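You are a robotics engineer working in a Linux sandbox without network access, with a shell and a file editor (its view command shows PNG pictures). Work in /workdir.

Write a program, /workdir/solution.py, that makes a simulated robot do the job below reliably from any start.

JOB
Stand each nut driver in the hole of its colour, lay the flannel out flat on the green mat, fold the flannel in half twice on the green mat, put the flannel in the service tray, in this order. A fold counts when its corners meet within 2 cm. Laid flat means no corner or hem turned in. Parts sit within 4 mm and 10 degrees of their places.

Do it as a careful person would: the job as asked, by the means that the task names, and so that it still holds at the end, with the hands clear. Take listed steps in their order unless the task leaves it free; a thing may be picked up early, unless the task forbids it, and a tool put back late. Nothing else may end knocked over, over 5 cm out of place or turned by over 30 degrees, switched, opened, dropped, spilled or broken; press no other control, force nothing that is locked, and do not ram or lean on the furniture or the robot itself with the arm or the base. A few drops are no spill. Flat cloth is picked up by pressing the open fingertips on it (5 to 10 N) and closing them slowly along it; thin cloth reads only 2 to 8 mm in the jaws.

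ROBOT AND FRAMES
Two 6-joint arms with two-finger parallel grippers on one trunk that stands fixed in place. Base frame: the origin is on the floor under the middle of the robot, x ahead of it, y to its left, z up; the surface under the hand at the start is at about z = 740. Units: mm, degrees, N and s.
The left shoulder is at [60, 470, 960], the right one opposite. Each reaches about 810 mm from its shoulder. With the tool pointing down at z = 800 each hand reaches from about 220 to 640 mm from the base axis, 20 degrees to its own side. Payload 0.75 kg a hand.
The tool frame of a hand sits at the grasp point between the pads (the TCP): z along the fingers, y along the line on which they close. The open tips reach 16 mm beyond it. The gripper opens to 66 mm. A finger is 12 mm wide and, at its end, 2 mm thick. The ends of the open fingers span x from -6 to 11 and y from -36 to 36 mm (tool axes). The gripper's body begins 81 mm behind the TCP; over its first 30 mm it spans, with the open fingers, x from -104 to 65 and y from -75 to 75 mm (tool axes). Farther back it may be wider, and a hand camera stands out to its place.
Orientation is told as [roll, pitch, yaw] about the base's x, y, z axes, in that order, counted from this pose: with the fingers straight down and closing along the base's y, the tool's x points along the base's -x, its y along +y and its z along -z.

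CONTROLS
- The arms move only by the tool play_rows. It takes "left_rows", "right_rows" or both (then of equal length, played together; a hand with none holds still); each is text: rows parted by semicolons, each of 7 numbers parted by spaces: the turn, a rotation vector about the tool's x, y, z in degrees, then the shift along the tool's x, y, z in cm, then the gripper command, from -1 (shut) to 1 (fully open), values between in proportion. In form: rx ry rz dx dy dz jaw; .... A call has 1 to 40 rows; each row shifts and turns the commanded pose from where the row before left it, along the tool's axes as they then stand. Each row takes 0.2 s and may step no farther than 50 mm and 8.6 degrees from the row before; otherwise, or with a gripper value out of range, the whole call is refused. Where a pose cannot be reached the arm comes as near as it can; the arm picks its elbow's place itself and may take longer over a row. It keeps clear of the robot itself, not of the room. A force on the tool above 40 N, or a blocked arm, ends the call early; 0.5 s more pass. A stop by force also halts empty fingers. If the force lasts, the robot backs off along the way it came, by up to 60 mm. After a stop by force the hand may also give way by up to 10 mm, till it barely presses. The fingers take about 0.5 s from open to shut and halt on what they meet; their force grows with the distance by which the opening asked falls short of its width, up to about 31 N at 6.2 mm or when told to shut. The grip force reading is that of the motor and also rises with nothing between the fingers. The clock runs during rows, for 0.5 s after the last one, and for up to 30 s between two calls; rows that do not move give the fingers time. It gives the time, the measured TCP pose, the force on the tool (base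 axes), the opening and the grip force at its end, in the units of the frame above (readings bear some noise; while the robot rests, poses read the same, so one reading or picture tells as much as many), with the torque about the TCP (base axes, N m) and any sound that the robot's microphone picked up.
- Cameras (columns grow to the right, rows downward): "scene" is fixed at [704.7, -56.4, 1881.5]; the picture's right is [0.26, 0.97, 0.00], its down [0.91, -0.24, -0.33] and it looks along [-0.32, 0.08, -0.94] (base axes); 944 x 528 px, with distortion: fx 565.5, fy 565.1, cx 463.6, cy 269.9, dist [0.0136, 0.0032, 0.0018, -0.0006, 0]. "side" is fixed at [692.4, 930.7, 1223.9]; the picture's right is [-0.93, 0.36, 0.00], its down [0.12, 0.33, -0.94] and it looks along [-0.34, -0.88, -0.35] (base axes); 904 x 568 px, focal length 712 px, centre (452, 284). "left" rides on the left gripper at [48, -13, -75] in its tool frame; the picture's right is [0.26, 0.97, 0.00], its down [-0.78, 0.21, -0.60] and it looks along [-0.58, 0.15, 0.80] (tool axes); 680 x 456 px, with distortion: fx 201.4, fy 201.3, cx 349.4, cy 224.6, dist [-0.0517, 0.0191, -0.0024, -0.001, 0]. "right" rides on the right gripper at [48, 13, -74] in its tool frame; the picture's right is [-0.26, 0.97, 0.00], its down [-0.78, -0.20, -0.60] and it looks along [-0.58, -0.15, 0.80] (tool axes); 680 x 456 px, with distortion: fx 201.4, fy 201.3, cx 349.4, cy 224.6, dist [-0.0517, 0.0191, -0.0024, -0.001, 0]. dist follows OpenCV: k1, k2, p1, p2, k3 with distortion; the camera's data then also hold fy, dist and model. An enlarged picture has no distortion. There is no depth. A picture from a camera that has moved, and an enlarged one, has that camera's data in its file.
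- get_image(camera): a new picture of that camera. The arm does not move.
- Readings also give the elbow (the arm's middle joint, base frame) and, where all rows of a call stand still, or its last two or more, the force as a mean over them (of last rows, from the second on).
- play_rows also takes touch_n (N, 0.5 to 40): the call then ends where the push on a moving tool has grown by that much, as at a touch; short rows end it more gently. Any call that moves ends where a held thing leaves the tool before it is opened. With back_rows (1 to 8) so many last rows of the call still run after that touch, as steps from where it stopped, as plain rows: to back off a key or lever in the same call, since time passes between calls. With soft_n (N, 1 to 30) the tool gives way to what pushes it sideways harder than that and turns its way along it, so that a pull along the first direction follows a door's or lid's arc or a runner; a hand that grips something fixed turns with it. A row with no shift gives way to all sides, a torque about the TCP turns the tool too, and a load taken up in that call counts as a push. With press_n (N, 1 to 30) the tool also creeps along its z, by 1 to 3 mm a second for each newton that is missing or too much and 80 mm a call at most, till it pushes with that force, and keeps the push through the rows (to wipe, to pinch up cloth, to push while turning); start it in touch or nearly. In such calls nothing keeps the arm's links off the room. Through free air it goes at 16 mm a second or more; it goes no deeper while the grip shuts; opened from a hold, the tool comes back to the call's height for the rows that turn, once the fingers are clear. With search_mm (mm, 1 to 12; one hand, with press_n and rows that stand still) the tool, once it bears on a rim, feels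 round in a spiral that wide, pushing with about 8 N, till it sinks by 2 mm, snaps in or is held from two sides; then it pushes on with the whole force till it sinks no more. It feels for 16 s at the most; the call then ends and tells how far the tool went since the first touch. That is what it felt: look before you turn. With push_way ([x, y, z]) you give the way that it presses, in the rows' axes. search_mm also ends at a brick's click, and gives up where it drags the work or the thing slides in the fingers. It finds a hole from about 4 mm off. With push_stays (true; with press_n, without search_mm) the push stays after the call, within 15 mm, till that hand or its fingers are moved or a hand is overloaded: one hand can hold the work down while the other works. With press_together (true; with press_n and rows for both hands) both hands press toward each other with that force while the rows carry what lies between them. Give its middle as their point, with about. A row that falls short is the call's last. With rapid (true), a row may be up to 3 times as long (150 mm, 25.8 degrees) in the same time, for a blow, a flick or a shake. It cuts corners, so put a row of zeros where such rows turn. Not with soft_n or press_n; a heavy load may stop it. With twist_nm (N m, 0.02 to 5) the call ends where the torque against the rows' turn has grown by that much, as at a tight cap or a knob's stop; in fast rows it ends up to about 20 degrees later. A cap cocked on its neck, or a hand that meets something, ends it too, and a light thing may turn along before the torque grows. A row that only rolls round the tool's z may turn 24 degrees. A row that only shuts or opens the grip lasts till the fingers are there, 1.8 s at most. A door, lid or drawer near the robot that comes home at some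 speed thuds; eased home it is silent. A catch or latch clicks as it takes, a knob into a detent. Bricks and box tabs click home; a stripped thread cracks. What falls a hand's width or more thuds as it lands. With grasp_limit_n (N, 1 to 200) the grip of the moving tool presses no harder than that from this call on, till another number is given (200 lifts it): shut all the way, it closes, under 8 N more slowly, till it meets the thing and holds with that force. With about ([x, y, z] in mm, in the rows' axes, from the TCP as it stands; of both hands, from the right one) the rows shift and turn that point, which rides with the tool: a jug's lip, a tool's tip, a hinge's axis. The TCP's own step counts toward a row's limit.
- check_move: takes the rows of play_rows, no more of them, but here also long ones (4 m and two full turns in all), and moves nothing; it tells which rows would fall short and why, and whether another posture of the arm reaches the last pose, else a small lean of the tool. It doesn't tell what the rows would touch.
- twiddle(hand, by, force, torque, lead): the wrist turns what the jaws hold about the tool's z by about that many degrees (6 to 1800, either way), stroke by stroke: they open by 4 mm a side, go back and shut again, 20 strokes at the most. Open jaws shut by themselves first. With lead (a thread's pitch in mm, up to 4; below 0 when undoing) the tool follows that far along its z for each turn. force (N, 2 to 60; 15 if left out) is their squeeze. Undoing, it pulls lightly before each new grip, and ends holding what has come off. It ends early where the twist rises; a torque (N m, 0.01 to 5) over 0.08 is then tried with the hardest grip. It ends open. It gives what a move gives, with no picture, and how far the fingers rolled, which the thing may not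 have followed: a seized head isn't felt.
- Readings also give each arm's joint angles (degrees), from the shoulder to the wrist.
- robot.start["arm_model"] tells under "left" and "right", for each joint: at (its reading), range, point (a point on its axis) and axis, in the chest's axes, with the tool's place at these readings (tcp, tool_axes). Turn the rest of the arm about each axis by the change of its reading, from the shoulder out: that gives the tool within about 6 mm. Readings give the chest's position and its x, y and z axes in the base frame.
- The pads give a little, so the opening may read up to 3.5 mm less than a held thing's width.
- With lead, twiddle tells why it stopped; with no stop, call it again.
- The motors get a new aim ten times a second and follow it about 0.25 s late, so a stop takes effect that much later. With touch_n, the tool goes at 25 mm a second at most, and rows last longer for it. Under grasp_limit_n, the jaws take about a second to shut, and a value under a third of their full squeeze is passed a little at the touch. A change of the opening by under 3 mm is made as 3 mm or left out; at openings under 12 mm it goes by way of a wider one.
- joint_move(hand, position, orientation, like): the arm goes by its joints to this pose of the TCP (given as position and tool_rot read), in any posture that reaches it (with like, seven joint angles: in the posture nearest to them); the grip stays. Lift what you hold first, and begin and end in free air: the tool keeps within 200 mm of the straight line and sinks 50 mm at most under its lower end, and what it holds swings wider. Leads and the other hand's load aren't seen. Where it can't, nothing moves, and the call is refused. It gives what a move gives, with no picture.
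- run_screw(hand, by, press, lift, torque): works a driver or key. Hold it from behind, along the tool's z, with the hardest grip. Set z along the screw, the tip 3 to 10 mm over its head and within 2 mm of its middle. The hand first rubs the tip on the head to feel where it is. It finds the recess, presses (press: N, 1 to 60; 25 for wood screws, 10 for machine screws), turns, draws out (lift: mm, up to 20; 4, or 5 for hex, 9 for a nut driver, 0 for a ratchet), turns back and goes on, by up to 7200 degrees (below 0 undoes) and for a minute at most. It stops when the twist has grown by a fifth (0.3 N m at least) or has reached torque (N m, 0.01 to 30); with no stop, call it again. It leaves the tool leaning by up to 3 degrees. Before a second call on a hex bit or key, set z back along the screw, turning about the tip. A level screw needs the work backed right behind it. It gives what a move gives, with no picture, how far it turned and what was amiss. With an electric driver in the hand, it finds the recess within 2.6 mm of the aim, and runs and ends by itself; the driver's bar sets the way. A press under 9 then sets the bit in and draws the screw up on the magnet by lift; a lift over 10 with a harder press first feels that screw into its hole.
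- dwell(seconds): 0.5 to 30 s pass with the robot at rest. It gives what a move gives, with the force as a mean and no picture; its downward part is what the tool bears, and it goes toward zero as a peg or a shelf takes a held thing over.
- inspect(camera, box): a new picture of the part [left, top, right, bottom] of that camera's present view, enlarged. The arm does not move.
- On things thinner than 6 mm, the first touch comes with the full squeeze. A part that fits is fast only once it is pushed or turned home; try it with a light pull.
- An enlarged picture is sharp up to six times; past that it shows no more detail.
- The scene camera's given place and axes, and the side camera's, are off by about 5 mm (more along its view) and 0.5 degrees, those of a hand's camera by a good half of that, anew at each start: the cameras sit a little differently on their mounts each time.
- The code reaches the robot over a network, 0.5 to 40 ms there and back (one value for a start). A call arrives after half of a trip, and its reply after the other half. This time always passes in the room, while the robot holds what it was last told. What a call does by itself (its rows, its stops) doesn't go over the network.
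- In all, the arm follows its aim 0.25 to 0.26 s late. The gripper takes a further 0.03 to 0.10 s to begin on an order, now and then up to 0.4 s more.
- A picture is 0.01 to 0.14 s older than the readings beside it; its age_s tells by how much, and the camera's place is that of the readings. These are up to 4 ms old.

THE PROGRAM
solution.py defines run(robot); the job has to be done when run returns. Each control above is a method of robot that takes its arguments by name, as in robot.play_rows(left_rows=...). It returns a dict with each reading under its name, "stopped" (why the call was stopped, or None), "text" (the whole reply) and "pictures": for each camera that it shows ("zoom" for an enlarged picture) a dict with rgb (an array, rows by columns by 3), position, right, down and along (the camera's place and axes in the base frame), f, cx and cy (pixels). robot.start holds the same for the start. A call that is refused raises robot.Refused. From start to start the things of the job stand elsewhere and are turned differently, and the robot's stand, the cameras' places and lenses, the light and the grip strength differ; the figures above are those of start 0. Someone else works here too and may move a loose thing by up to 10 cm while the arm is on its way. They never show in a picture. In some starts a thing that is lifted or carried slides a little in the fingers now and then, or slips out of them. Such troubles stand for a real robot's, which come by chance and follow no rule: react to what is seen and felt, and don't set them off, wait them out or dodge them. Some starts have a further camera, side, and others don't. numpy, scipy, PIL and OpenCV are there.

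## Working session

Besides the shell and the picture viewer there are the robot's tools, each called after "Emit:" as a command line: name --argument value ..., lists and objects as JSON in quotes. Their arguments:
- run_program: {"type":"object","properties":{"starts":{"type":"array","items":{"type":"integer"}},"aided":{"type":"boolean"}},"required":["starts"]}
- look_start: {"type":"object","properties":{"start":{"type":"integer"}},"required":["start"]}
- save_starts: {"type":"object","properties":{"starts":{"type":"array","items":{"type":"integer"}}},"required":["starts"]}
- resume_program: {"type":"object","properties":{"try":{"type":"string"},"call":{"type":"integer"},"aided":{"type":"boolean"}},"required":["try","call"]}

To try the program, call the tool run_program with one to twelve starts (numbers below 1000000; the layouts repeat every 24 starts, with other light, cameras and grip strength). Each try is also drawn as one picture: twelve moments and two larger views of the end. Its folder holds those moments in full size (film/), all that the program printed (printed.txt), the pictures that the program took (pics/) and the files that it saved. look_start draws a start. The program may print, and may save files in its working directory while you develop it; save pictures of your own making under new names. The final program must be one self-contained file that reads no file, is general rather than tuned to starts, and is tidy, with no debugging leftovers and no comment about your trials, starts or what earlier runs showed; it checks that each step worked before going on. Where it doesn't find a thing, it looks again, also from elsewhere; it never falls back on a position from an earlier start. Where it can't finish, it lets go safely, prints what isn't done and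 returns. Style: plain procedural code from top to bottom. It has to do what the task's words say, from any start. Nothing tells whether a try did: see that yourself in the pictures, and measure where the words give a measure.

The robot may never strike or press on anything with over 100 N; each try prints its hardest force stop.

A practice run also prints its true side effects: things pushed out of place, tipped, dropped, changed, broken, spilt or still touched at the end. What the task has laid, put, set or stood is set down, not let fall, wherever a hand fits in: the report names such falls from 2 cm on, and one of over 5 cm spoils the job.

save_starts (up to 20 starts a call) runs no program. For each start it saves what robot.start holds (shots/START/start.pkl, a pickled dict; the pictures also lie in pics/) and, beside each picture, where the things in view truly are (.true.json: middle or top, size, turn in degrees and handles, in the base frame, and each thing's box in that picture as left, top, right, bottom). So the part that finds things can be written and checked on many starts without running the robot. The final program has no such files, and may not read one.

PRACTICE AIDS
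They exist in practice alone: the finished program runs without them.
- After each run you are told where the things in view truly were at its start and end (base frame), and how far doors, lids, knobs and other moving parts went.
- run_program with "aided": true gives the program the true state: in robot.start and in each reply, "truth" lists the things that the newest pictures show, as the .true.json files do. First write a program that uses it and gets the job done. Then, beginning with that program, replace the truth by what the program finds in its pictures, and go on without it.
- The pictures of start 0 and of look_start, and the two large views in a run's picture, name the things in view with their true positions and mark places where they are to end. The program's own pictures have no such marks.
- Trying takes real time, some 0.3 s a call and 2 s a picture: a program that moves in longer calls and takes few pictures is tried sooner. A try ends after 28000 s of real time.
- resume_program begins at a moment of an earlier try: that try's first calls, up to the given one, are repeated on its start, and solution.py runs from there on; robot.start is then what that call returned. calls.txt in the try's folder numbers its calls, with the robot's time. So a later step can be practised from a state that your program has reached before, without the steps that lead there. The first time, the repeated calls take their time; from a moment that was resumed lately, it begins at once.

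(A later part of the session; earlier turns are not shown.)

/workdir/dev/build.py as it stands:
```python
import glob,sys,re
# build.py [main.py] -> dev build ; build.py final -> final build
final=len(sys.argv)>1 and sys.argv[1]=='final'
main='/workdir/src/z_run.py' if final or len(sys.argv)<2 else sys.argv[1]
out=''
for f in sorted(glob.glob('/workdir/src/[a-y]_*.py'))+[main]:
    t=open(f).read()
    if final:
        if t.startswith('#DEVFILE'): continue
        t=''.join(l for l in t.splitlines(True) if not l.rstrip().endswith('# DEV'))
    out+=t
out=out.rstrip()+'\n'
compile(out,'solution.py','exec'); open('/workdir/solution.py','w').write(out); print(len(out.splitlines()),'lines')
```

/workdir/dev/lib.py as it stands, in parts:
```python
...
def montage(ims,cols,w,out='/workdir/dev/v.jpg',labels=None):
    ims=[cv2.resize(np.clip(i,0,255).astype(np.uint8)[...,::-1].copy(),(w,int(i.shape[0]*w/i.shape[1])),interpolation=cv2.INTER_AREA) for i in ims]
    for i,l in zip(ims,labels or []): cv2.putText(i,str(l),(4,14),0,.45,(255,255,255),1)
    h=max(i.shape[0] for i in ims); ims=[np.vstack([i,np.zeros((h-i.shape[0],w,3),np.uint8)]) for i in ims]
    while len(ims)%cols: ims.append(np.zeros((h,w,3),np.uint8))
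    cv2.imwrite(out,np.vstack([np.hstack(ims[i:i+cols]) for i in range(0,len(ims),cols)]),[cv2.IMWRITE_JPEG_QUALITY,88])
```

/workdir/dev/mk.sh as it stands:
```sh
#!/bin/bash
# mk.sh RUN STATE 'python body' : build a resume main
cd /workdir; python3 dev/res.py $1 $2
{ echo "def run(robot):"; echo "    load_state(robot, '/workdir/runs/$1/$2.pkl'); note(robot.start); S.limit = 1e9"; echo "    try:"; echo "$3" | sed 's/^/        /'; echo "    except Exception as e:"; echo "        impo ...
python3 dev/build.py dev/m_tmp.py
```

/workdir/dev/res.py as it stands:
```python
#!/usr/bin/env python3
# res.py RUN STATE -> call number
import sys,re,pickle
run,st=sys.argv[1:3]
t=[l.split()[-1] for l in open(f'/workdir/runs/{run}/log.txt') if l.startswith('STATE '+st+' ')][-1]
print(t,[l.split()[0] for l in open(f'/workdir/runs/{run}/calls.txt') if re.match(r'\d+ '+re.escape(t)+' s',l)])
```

```bash
cd /workdir; grep -a "^TIPS\|^grip\|^far\|TRUTH\|Error" runs/058_start1/log.txt | cut -c1-200; python3 - <<'E'
exec(open('/workdir/dev/lib.py').read())
fs=sorted(glob.glob('/workdir/runs/058_start1/h*_left.jpg'))+sorted(glob.glob('/workdir/runs/058_start1/h*_right.jpg'))
montage([cv2.imread(f)[...,::-1] for f in fs],4,440,labels=[os.path.basename(f) for f in fs])
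E
```

```text
TRUTH [[639, -384, 747], [652, 10, 741], [322, 26, 741], [313, -364, 741]] {'top_z': 752.0, 'lies_open': 1.0}
grip left [337.8  15.2] yaw -92 lean 0 at [357.    6.7 741.6] w 1.5 g 20.4
TIPS [ 0  6 11] [1.5]
TRUTH [[639, -384, 747], [650, 11, 741], [341, 21, 755], [306, -361, 741]] {'top_z': 759.0, 'lies_open': 0.98}
grip right [ 322.9 -350.8] yaw 88 lean 0 at [ 348.  -346.6  742.4] w 2.8 g 6.4
TIPS [ 0 -6 -2] [2.8]
TIPS [ 0  4 11] [ 0 -6 -2] [1.5, 2.8]
TRUTH [[493, -383, 747], [471, 6, 741], [263, 21, 906], [270, -385, 900]] {'top_z': 915.0, 'lies_open': 0.66}
TRUTH [[494, -384, 747], [469, 5, 741], [359, 7, 853], [381, -392, 839]] {'top_z': 854.0, 'lies_open': 0.53}
TIPS [ 0  3 11] [ 0 -6 -2] [1.5, 2.8]
AttributeError: 'NoneType' object has no attribute 'axes'
```

View /workdir/dev/v.jpg

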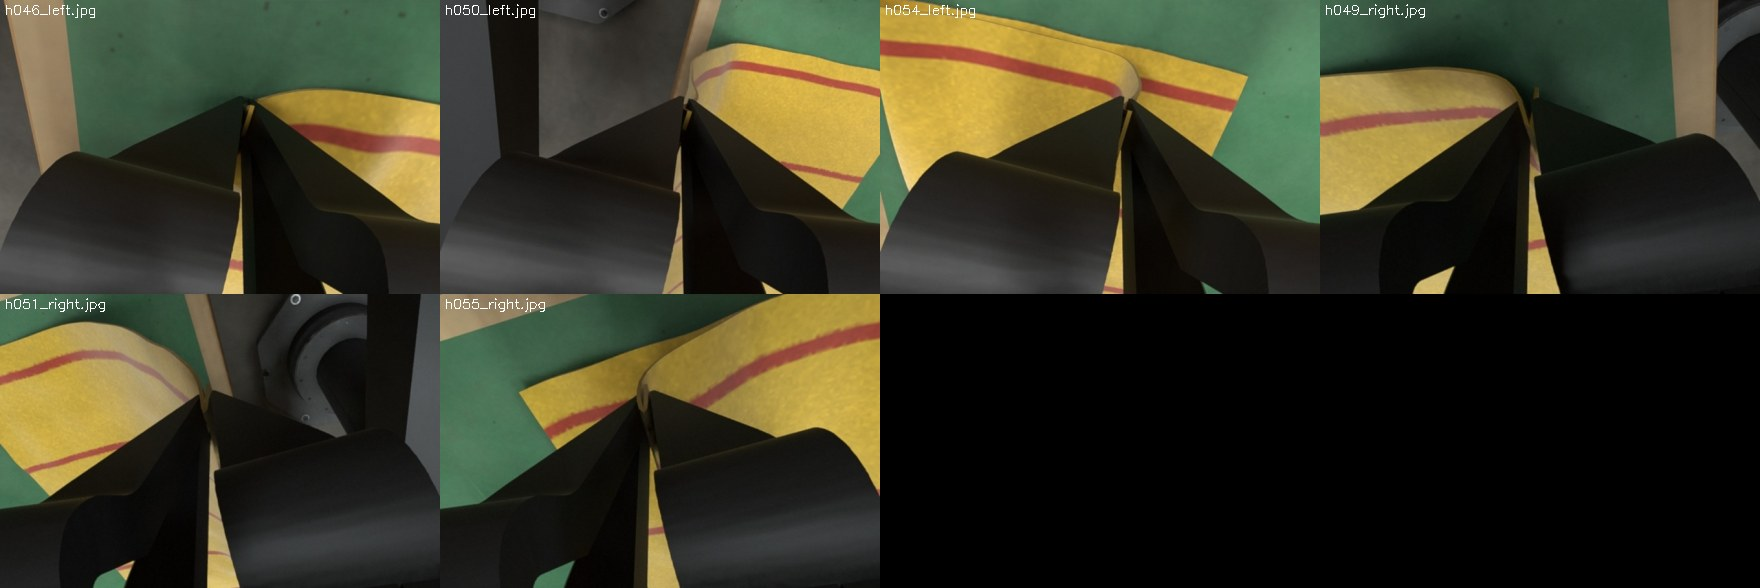

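```bash
cd /workdir; awk '/STATE flat/{f=1} f' runs/053_start1/log.txt | grep -a -A12 "^far corners \[ 482\. " | cut -c1-250; dev/mk.sh 058_start1 before '
corners = np.array([[472.5, 5.], [496., -384.]]); way = heading(corners[1] - corners[0]); span = span_of(aimed_at)
left = corners.mean(0) - span / 2 * direction(way) - FLAP * direction(way + 90)
describe(cloth_on_table()); ends = abreast(left, span, 14, way)
for hand in HANDS: ends[hand] = (ends[hand], next(filter(None, (low_pose(hand, [ends[hand][:2]], yaw_of(hand) + wrap(way - yaw_of(hand), 180), way + 270, t, 754) for t in range(20, -41, -5)))).axes)
carry({hand: line(hand, S.goal[hand], *ends[hand], count=6) for hand in HANDS}); tipsnap(half=60); describe(cloth_on_table())
for w in (20, 64):
    set_opening(HANDS, w); tipsnap(half=60)
draw_off({hand: 25 * UP for hand in HANDS}, 10); tipsnap(half=60); draw_off({hand: 45 * UP for hand in HANDS}, 10); look_at_cloth()
'
```

```text
far corners [ 482.    12.4  493.6 -374.3] left [461.1  10.4]
[ 709  344.9] n5  | l [415.7   8.8 787. ] e[-5.4 -0.4 -5. ] q[-53  60  41   0  78  39] F[-9 10  2] w1.6 g20 | r [ 432.  -370.1  792. ] e[-0.6  4.7 -0. ] q[ 17  22 111  -2  45 -79] F[-7  0  1] w2.4 g20 
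lay edge left [461.1  10.4 740. ] 24 [-2.2 -4.1 -8.8]
lay edge right [ 472.6 -373.7  740. ] 0 [-3.4 -0.1 -9.4]
[ 716  346.8] n6  | l [459.5   8.7 754.8] e[-1.6 -1.8  0.8] q[-40  66  39 -29  71  55] F[-12   9   3] w1.6 g20 | r [ 471.4 -368.1  752. ] e[-1.2  5.6 -2. ] q[ 14  45  82   2  72 -86] F[-10  -1   3] w2.3 g19 
[ 722  348.1] n4  | l [459.2  14.8 754.7] e[ -1.9   4.3 -11.3] q[-40  66  40 -29  72  55] F[ 14 -12  -5] w63.7 g0 | r [ 472.3 -373.1  761. ] e[-0.4  0.5 -5. ] q[ 13  44  81   1  74 -86] F[ 1  1 -5] w64.2 g0 
[ 725  349.7] n5  | l [459.   13.1 815.4] e[ -2.    2.7 -10.6] q[-40  60  39 -28  77  52] F[ 0  1 -5] w63.7 g0 | r [ 471.8 -374.1  820.7] e[-0.8 -0.4 -5.3] q[ 13  38  80   1  82 -86] F[-1  0 -4] w64.2 g0 
[ 729  354.1] n19  | l [249.  470.4 990. ] e[-1.   0.4  0. ] q[  0 -32 129   0  81   1] F[ 5 -1  3] w63.7 g0 
[ 733  358.2] n18  | r [ 249.9 -469.8  992.2] e[-0.1  0.2  2.2] q[  1 -32 129  -2  81  -5] F[ 3 -2  2] w64.2 g0 
   pic c049_scenez
TRUTH [[495, -375, 741], [479, 13, 741], [507, 14, 748], [500, -368, 759]] {'top_z': 759.0, 'lies_open': 0.5}
cloth share 0.51 [(339, -380, 93, 0.64), (498, -376, 118, 0.32), (508, 15, 86, 1.0), (333, 15, 98, 1.0)]
STRIP [395.7 157.4 386.9 174.4]
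346.1 ['229', '230']
2298 lines
```

```bash
cd /workdir; wc -l src/*.py; ls runs | tail -20
```

```text
   192 src/a_geometry.py
   115 src/b_cameras.py
   229 src/c_landmarks.py
   288 src/d_motion.py
    67 src/e_survey.py
   221 src/f_drivers.py
   172 src/g_standing.py
   164 src/h_cloth_sight.py
    66 src/i_hanging_sight.py
   252 src/j_cloth_moves.py
   257 src/k_spreading.py
   102 src/l_folding.py
    52 src/m_stowing.py
   106 src/y_dev.py
  2283 total
050_start19
050_start3
050_start4
051_start19
052_start19
053_start0
053_start1
053_start14
053_start18
053_start2
053_start20
053_start3
053_start5
053_start6
053_start7
054_start1
055_start5
056_start5
057_start5
058_start1
```

```bash
cd /workdir; cat src/a_geometry.py src/d_motion.py
```

```text
"""Stand six nut drivers in their holes, then spread, fold and stow a flannel.

Units are mm, degrees and N in the robot's base frame. A pose is a pair (position, axes).
"""
import re
import time, pickle  # DEV
from types import SimpleNamespace

import cv2
import numpy as np
from scipy import ndimage
from scipy.optimize import least_squares, linear_sum_assignment
from scipy.spatial.transform import Rotation

HANDS = ("left", "right")
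UP = np.array([0.0, 0.0, 1.0])
FINGERS_DOWN = np.diag([-1.0, 1.0, -1.0])

# The arms.
SHOULDER = {"left": np.array([60.0, 470.0, 960.0]), "right": np.array([60.0, -470.0, 960.0])}
JOINT_SIGN = {"left": np.array([-1, 1, 1, -1, 1, -1]), "right": np.ones(6)}
JOINT_LOW = np.array([-170.0, -100.0, 22.0, -171.0, -101.0, -171.0])
JOINT_HIGH = np.array([170.0, 68.6, 172.0, 171.0, 122.0, 171.0])
UPPER_ARM, FOREARM, WRIST = np.array([59.5, 0.0, 300.0]), 300.0, 199.75
TIP = np.array([5.0, 0.0, 16.0])  # between the fingertips, in the tool's axes
FULLY_OPEN = 66.0

# The workplace. The tray's x runs from its near wall to its rail, from the row of holes.
TABLE_Z = 740.0
MAT_HALF = np.array([200.0, 235.0])
RAIL_Z, TRAY_FLOOR_Z = 798.0, 746.0
TRAY_OUTSIDE = ((-267.0, -165.0), (25.0, 165.0))
TRAY_INSIDE = ((-259.0, -157.0), (-25.0, 157.0))
HOLE_PITCH, RING_RADIUS = 52.0, 16.0

S = SimpleNamespace()  # what the program knows of the robot and the room


class Trouble(Exception):
    """A step could not be carried out."""


# ---------------------------------------------------------------- geometry

def unit(v):
    v = np.asarray(v, float)
    return v / (np.linalg.norm(v, axis=-1, keepdims=True) + 1e-12)


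def length(v):
    return np.linalg.norm(v, axis=-1)


def at_height(xy, z):
    xy = np.asarray(xy, float)[..., :2]
    return np.concatenate([xy, np.full(xy.shape[:-1] + (1,), float(z))], -1)


def heading(v):
    return np.degrees(np.arctan2(v[1], v[0]))


def direction(angle):
    return np.array([np.cos(np.radians(angle)), np.sin(np.radians(angle))])


def across(v):
    return np.array([-v[1], v[0]])


def wrap(angle, period=360.0):
    return (angle + period / 2) % period - period / 2


def turned(vector):
    return cv2.Rodrigues(np.radians(np.asarray(vector, float)))[0]


def turn_of(axes):
    return Rotation.from_matrix(axes).as_rotvec(degrees=True)


def about_z(angle):
    c, s = direction(angle)
    return np.array([[c, -s, 0.0], [s, c, 0.0], [0.0, 0.0, 1.0]])


def about_y(angle):
    c, s = direction(angle)
    return np.array([[c, 0.0, s], [0.0, 1.0, 0.0], [-s, 0.0, c]])


def tool_axes(yaw, lean=0.0):
    """Fingers down and closing across the yaw, their tips leaning toward the yaw."""
    return about_z(yaw) @ about_y(-lean) @ FINGERS_DOWN


def to_frame(frame, xy):
    """Base coordinates into those of a flat frame (x, y, yaw)."""
    return (np.asarray(xy, float)[..., :2] - frame[:2]) @ about_z(frame[2])[:2, :2]


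def from_frame(frame, xy):
    return frame[:2] + np.asarray(xy, float)[..., :2] @ about_z(frame[2])[:2, :2].T


def within(frame, box, xy, margin=0.0):
    local = to_frame(frame, xy)
    return np.all((local > np.subtract(box[0], margin)) & (local < np.add(box[1], margin)), -1)


# ---------------------------------------------------------------- kinematics
# An arm's model holds six offsets of its joints, the shift of its base and the base's tilt.
# Without one, the fitted model is meant; AS_READ gives the pose that the robot reports.

AS_READ = np.zeros(11)
TCP = np.zeros(3)


def arm_chain(hand, q, model=None):
    """The tool's pose, with the axes of the six joints and a point on each."""
    model = S.model[hand] if model is None else model
    q, shoulder = q + model[:6], SHOULDER[hand] + model[6:9]
    waist = turned([model[9], model[10], 0]) @ about_z(q[0])
    fore = waist @ about_y(q[1] + q[2])
    roll = fore @ about_z(q[3])
    axes = roll @ about_y(q[4]) @ about_z(q[5])
    elbow = shoulder + waist @ about_y(q[1]) @ UPPER_ARM
    wrist = elbow + FOREARM * fore[:, 2]
    spins = np.array([waist[:, 2], waist[:, 1], waist[:, 1], fore[:, 2], roll[:, 1], axes[:, 2]])
    return wrist + WRIST * axes[:, 2], axes, spins, np.array([shoulder, shoulder, elbow, wrist, wrist, wrist])


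def tool_pose(hand, q, point=TCP, model=None):
    position, axes = arm_chain(hand, q, model)[:2]
    return position + axes @ point, axes


def solve_near(hand, place, axes, near, point=TIP, freedom=8.0, model=None):
    """Joint angles close to `near` that bring a point of the tool to a place.

    The orientation gives way at the joints' ends and where the wrist is straight.
    """
    low, high = (JOINT_LOW, JOINT_HIGH) if model is None else (JOINT_LOW - 30, JOINT_HIGH + 30)
    q = np.clip(near, low, high)
    for _ in range(25):
        position, now, spins, points = arm_chain(hand, q, model)
        position = position + now @ point
        slope = np.vstack([np.radians(np.cross(spins, position - points).T) * 8, spins.T, np.eye(6) / freedom])
        error = np.r_[(place - position) * 8, turn_of(axes @ now.T), (near - q) / freedom]
        step = np.linalg.lstsq(slope, error, rcond=None)[0]
        stuck = ((q >= high) & (step > 0)) | ((q <= low) & (step < 0))
        if stuck.any():
            step = np.linalg.lstsq(slope * ~stuck, error, rcond=None)[0]
        size = np.abs(step).max()
        q = np.clip(q + step * min(1.0, 12.0 / (size + 1e-9)), low, high)
        if size < 0.01:
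            break
    return q


def postures(hand, place, axes, point=TIP, margin=0.0):
    """All joint angles within the joints' ranges that give exactly this pose."""
    model = S.model[hand]
    level = turned([-model[9], -model[10], 0])
    wrist = level @ (place - axes @ (point + WRIST * UP) - SHOULDER[hand] - model[6:9])
    upper = length(UPPER_ARM)
    cosine = (wrist @ wrist - upper ** 2 - FOREARM ** 2) / (2 * upper * FOREARM)
    if abs(cosine) > 1:
        return []
    bend, crank = np.degrees(np.arccos(cosine)), heading(UPPER_ARM[[2, 0]])
    q1, q3 = heading(wrist), bend + crank
    q2 = heading([wrist[2], length(wrist[:2])]) - heading([upper, 0] + FOREARM * direction(bend)) - crank
    rest = (about_z(q1) @ about_y(q2 + q3)).T @ level @ axes
    q4, q6 = heading(rest[:2, 2]), heading([-rest[2, 0], rest[2, 1]])
    q5 = np.degrees(np.arccos(np.clip(rest[2, 2], -1, 1)))
    found = wrap(np.array([[q1, q2, q3, q4, q5, q6], [q1, q2, q3, q4 + 180, -q5, q6 + 180]]) - model[:6])
    return [q for q in found if np.all((q > JOINT_LOW + margin) & (q < JOINT_HIGH - margin))]


def other_hand(hand):
    return HANDS[1 - HANDS.index(hand)]


def bearing(hand, place):
    return heading(np.asarray(place)[:2] - SHOULDER[hand][:2])


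def distance_from(hand, place):
    return length(np.asarray(place)[..., :2] - SHOULDER[hand][:2])


# ---------------------------------------------------------------- moving the arms
# The joints stick: each comes to rest short of its command. So the command leads the wanted
# angle in the direction of travel, by a lag that is learned on the way.

USUAL_LAG = np.array([[-0.25, -1.0, -0.7, -0.5, -0.35, -0.6], [0.25, 0.3, 0.7, 0.5, 0.35, 0.6]])
GRIPPER_CORNERS = np.array([[x, side * y, z] for side in (-1, 1) for x, y, z in (
    (5, 36, 16), (14, 38, -15), (22, 42, -45), (65, 45, -81), (0, 75, -81), (0, 75, -92), (-104, 25, -81), (-55, 0, -70))], float)
TRAVEL_Z = 915.0


def read_pose(reply, hand):
    axes = Rotation.from_euler("xyz", reply[hand + "_tool_rot"], degrees=True).as_matrix() @ FINGERS_DOWN
    return np.array(reply[hand + "_position"], float), axes


def note(reply):
    S.last = reply
    for hand in HANDS:
        rounded = np.delete(reply[hand + "_joint angles"], 2) * JOINT_SIGN[hand]
        S.reading[hand] = solve_near(hand, *read_pose(reply, hand), rounded, TCP, 3.0, AS_READ)


def begin(robot):
    S.robot = robot
    S.model = {hand: np.zeros(11) for hand in HANDS}
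    S.mount = {name: np.zeros(6) for name in HANDS + ("scene",)}
    S.reading, S.holes, S.tray, S.standing, S.lying = {}, {}, None, set(), {}
    note(robot.start)
    S.goal = dict(S.reading)
    S.command = {hand: read_pose(robot.start, hand) for hand in HANDS}
    S.lead = {hand: np.zeros(6) for hand in HANDS}
    S.lag = {hand: USUAL_LAG.copy() for hand in HANDS}
    S.opening = {hand: FULLY_OPEN for hand in HANDS}
    S.adrift = {hand: True for hand in HANDS}
    S.lens = {"scene": robot.start["pictures"]["scene"]}
    for hand in HANDS:
        place, axes = S.command[hand]
        S.lens[hand] = shifted(robot.start["pictures"][hand], axes.T, -axes.T @ place)


def width(hand):
    return S.last[hand + "_width"]


def now_at(hand, point=TIP):
    return tool_pose(hand, S.reading[hand], point)


def aimed_at(hand, point=TIP):
    return tool_pose(hand, S.goal[hand], point)


def go_by_joints(hand, q):
    """Command joint angles outright, which needs no straight path; returns whether that worked."""
    place, axes = tool_pose(hand, q, TCP, AS_READ)
    angles = Rotation.from_matrix(axes @ FINGERS_DOWN).as_euler("xyz", degrees=True)
    try:
        note(S.robot.joint_move(hand=hand, position=place.tolist(), orientation=angles.tolist(),
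                                like=np.insert(q * JOINT_SIGN[hand], 2, 0.0).tolist()))
    except S.robot.Refused as refusal:
        log("joint move refused", refusal)  # DEV
        return False
    S.command[hand], S.adrift[hand] = (place, axes), bool(S.last["stopped"])
    report([hand], 0, {"joints": 1}, S.last["stopped"])  # DEV
    return not S.adrift[hand]


def bulge(hand, q):
    """How far the fingertips stray from the straight line when the joints go to these angles."""
    ends = [tool_pose(hand, angles, TIP)[0] for angles in (S.reading[hand], q, (S.reading[hand] + q) / 2)]
    return length(ends[2] - (ends[0] + ends[1]) / 2)


def rows_for(commands, openings, pace):
    """Rows of text, the pose that each leaves commanded and the command that each belongs to."""
    rows, poses, sources = {hand: [] for hand in commands}, {hand: [S.command[hand]] for hand in commands}, []
    for i in range(len(next(iter(commands.values())))):
        aims = {hand: tool_pose(hand, commands[hand][i], TCP, AS_READ) for hand in commands}
        moves = {hand: (aims[hand][0] - poses[hand][-1][0], turn_of(poses[hand][-1][1].T @ aims[hand][1]))
                 for hand in commands}
        parts = max(int(max(length(shift) / 49.5, length(turn) / 8.5) / pace) + 1 for shift, turn in moves.values())
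        sources += [i] * parts
        for hand, (shift, turn) in moves.items():
            for _ in range(parts):
                place, axes = poses[hand][-1]
                jaw = 2 * openings[hand][i] / FULLY_OPEN - 1
                rows[hand].append(" ".join("%.4f" % v for v in (*turn / parts, *axes.T @ shift / parts / 10, jaw)))
                poses[hand].append((place + shift / parts, axes @ turned(turn / parts)))
    return rows, poses, sources


def play(commands, openings, **options):
    """Play commanded joint angles as rows; returns why the robot stopped early, or None."""
    rows, poses, sources = rows_for(commands, openings, 3 if "rapid" in options else 1)
    for first in range(0, len(sources), 40):
        note(S.robot.play_rows(**{hand + "_rows": "; ".join(rows[hand][first:first + 40]) for hand in rows}, **options))
        stopped, short = S.last["stopped"], re.search(r"row (\d+)[^()]*short", S.last["text"])
        for hand in commands:
            S.command[hand] = poses[hand][min(first + 40, len(sources))]
            S.opening[hand] = openings[hand][-1]
        report(commands, len(sources), options, stopped or (short and "fell short"))  # DEV
        if short and not stopped:
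            i = sources[first + int(short.group(1)) - 1]
            if "this posture" in S.last["text"] and "body" not in S.last["text"] and all(
                    bulge(hand, commands[hand][i]) < 15 and go_by_joints(hand, commands[hand][i]) for hand in commands):
                rest = [{hand: values[hand][i + 1:] for hand in commands} for values in (commands, openings)]
                return play(*rest, **options)
            stopped = "out of reach"
        if stopped or "press_n" in options:
            for hand in commands:
                axes = S.command[hand][1]
                S.goal[hand] = S.reading[hand]
                place, read_axes = tool_pose(hand, S.goal[hand] + S.lead[hand], TCP, AS_READ)
                S.command[hand] = (place, axes if length(turn_of(axes.T @ read_axes)) < 3 else read_axes)
                S.adrift[hand] = True
        if stopped:
            return stopped
    return None


def follow(paths, opening=None, **options):
    """Move through joint angles, one row each, the hands together."""
    count = max(len(path) for path in paths.values())
    commands, openings = {}, {}
    for hand, path in paths.items():
        commands[hand] = []
        for q in list(path) + [path[-1]] * (count - len(path)):
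            if np.abs(q - S.goal[hand]).max() > 1e-6:
                S.lead[hand] = np.clip(S.lead[hand] + 8 * (q - S.goal[hand]), *S.lag[hand])
            S.goal[hand] = q
            commands[hand].append(q + S.lead[hand])
        openings[hand] = np.broadcast_to(S.opening[hand] if opening is None else opening, count)
    return play(commands, openings, **options)


def anchor(hand):
    """In free air, set the command afresh after a stop has left it unknown."""
    q = S.reading[hand]
    if S.adrift[hand] and go_by_joints(hand, q + S.lead[hand]):
        S.goal[hand] = q


def settle(hands, tolerance=2.0, point=TIP):
    """In free air, nudge the joints that are off until the tool has come to where it is wanted."""
    for turn in range(4):
        commands = {}
        for hand in hands:
            if np.abs(S.goal[hand] - S.reading[hand]).max() > 3:
                S.goal[hand] = solve_near(hand, *aimed_at(hand, point), S.reading[hand], point)
            miss, lead, lag = S.goal[hand] - S.reading[hand], S.lead[hand], S.lag[hand]
            pushing = np.array([lead <= lag[0] + 1e-6, lead >= lag[1] - 1e-6])
            if turn == 0 and not S.adrift[hand]:
                lag[:] = np.sort(np.clip(lag + 0.4 * miss * pushing, USUAL_LAG - 1.2, USUAL_LAG + 1.2), 0)
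            place = now_at(hand, point)[0]
            if length(place - aimed_at(hand, point)[0]) > tolerance:
                _, _, spins, points = arm_chain(hand, S.reading[hand])
                matters = np.radians(np.abs(miss)) * length(np.cross(spins, place - points)) > 0.4 * tolerance
                middle, half = lag.mean(0), 0.4 * (lag[1] - lag[0])
                nudged = np.where(miss > 0, np.maximum(lead + 0.8 * miss, middle + half),
                                  np.minimum(lead + 0.8 * miss, middle - half))
                S.lead[hand] = np.where(matters, nudged, lead)
                if matters.any():
                    commands[hand] = [S.goal[hand] + S.lead[hand]]
        if not commands or play(commands, {hand: [S.opening[hand]] for hand in commands}):
            return


def line(hand, start, place, axes=None, point=TIP, step=36.0, count=None):
    """Joint angles along a straight line from those at `start`."""
    from_place, from_axes = tool_pose(hand, start, point)
    turn = np.zeros(3) if axes is None else turn_of(from_axes.T @ axes)
    count = count or int(max(length(place - from_place) / step, length(turn) / 6.5)) + 1
    path = [start]
    for share in np.arange(1, count + 1) / count:
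        aim = from_place + share * (place - from_place)
        path.append(solve_near(hand, aim, from_axes @ turned(share * turn), path[-1], point))
    return path[1:]


def move(hand, place, axes=None, point=TIP, step=36.0, opening=None, **options):
    return follow({hand: line(hand, S.goal[hand], place, axes, point, step)}, opening, **options)


def headroom(hand, q, load=(), ground=830.0):
    """How far the gripper and its load are above the ground and the things that stand on it."""
    points, as_read = (place + np.vstack([GRIPPER_CORNERS, *load]) @ axes.T
                       for place, axes in (tool_pose(hand, q), tool_pose(hand, q, TCP, AS_READ)))
    tops = np.where(np.minimum(points[:, 0], as_read[:, 0]) < 182, 864.0, ground)
    if S.holes:
        tops[within(S.tray, TRAY_OUTSIDE, points, 60 if ground > 785 else 0)] = 778.0 if ground > 730 else 765.0
        tops[within(S.tray, ((-25, -165), (25, 165)), points, 15)] = RAIL_Z + 8
        for colour in S.standing:
            tops[length(points[:, :2] - S.holes[colour]) < 42] = 888.0
    return (points[:, 2] - tops).min()


def arms_apart(hand, q):
    """The width of the widest upright gap between this arm and the other one as it stands."""
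    ways, spread = direction(np.arange(0, 360, 10.0)), []
    for arm, angles in ((hand, q), (other_hand(hand), S.reading[other_hand(hand)])):
        place, axes, _, joints = arm_chain(arm, angles)
        spread.append(((place + GRIPPER_CORNERS @ axes.T)[:, :2] @ ways, joints[:, :2] @ ways))
    return np.max(np.minimum(spread[0][0].min(0), spread[0][1].min(0) - 45) - np.maximum(spread[1][0].max(0), spread[1][1].max(0) + 45))


def swing(hand, start, end, load=(), spare=20.0, step=40.0):
    """Joint angles from one posture to another, raised where the gripper would come too low."""
    poses = [tool_pose(hand, start + share * (end - start)) for share in np.linspace(0, 1, 13)]
    count = int(12 * max(max(length(b[0] - a[0]) / step, length(turn_of(a[1].T @ b[1])) / 7.0)
                         for a, b in zip(poses, poses[1:]))) + 1
    count = max(count, int(np.abs(end - start).max() / 9) + 1)
    path = start + np.linspace(0, 1, count + 1)[:, None] * (end - start)
    for _ in range(3):
        lack = np.array([max(0.0, spare - headroom(hand, q, load)) for q in path])
        lack[[0, -1]] = 0
        if lack.max() < 2:
            break
        rows = np.arange(len(path))
        lift = np.max(lack[:, None] - 15.0 * np.abs(rows[:, None] - rows), 0).clip(0)
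        for i in rows[1:-1]:
            place, axes = tool_pose(hand, path[i])
            path[i] = solve_near(hand, place + lift[i] * UP, axes, path[i], TCP, 1.5)
    return list(path[1:])


def rise(hand, start, z):
    """Joint angles that take the fingertips straight up to a height, if they are lower."""
    tip = tool_pose(hand, start, TIP)[0]
    return line(hand, start, at_height(tip, z)) if tip[2] < z - 2 else [start]


def travel(hand, end, opening=None, floor=TRAVEL_Z):
    """Take an empty hand up, across and down to a posture."""
    for attempt in range(3):
        up = rise(hand, S.goal[hand], floor + 60 * attempt)
        down = rise(hand, end, floor + 60 * attempt)[::-1]
        if S.adrift[hand]:
            follow({hand: up})
            anchor(hand)
            up = [S.goal[hand]]
        if attempt == 2 and go_by_joints(hand, down[0]):
            S.goal[hand], up = down[0], down[:1]
        stopped = follow({hand: up + swing(hand, up[-1], down[0]) + down[1:] + [end]}, opening)
        if not stopped:
            if np.abs(S.reading[hand] - end).max() > 12 and bulge(hand, end) < 25:
                go_by_joints(hand, end + S.lead[hand])
            return
    raise Trouble("the %s arm was stopped on its way: %s" % (hand, stopped))


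def nearest_posture(hand, options):
    return min(options, key=lambda q: np.abs(q - S.goal[hand]).sum())


def set_opening(hands, opening, rows=2, **options):
    return follow({hand: [S.goal[hand]] * rows for hand in hands}, opening, **options)


def parking(hand, region):
    """A posture near the shoulder in which the hand hides nothing of a region from above."""
    outline = cv2.convexHull(project(camera_at("scene"), region).astype(np.float32))
    for inward in (0, 25, 50, 75):
        yaw = -inward if hand == "left" else inward
        place = at_height(SHOULDER[hand][:2] + 190 * direction(yaw), 990)
        q = nearest_posture(hand, postures(hand, place, tool_axes(yaw)))
        position, axes = tool_pose(hand, q)
        pixels = project(camera_at("scene"), position + GRIPPER_CORNERS @ axes.T)
        if all(cv2.pointPolygonTest(outline, tuple(pixel), True) < -4 for pixel in pixels):
            break
    return q


def park(hands, region):
    for hand in hands:
        q = parking(hand, region)
        if np.abs(q - S.goal[hand]).max() > 3:
            travel(hand, q)


def mat_corners(margin=0.0):
    return at_height(from_frame(S.mat, (MAT_HALF + margin) * np.array([[-1, -1], [1, -1], [1, 1], [-1, 1]])), TABLE_Z)


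def tray_corners(margin=0.0):
    (x0, y0), (x1, y1) = np.add(TRAY_OUTSIDE, [[-margin], [margin]])
    return at_height(from_frame(S.tray, [[x0, y0], [x1, y0], [x1, y1], [x0, y1]]), TRAY_FLOOR_Z)
```

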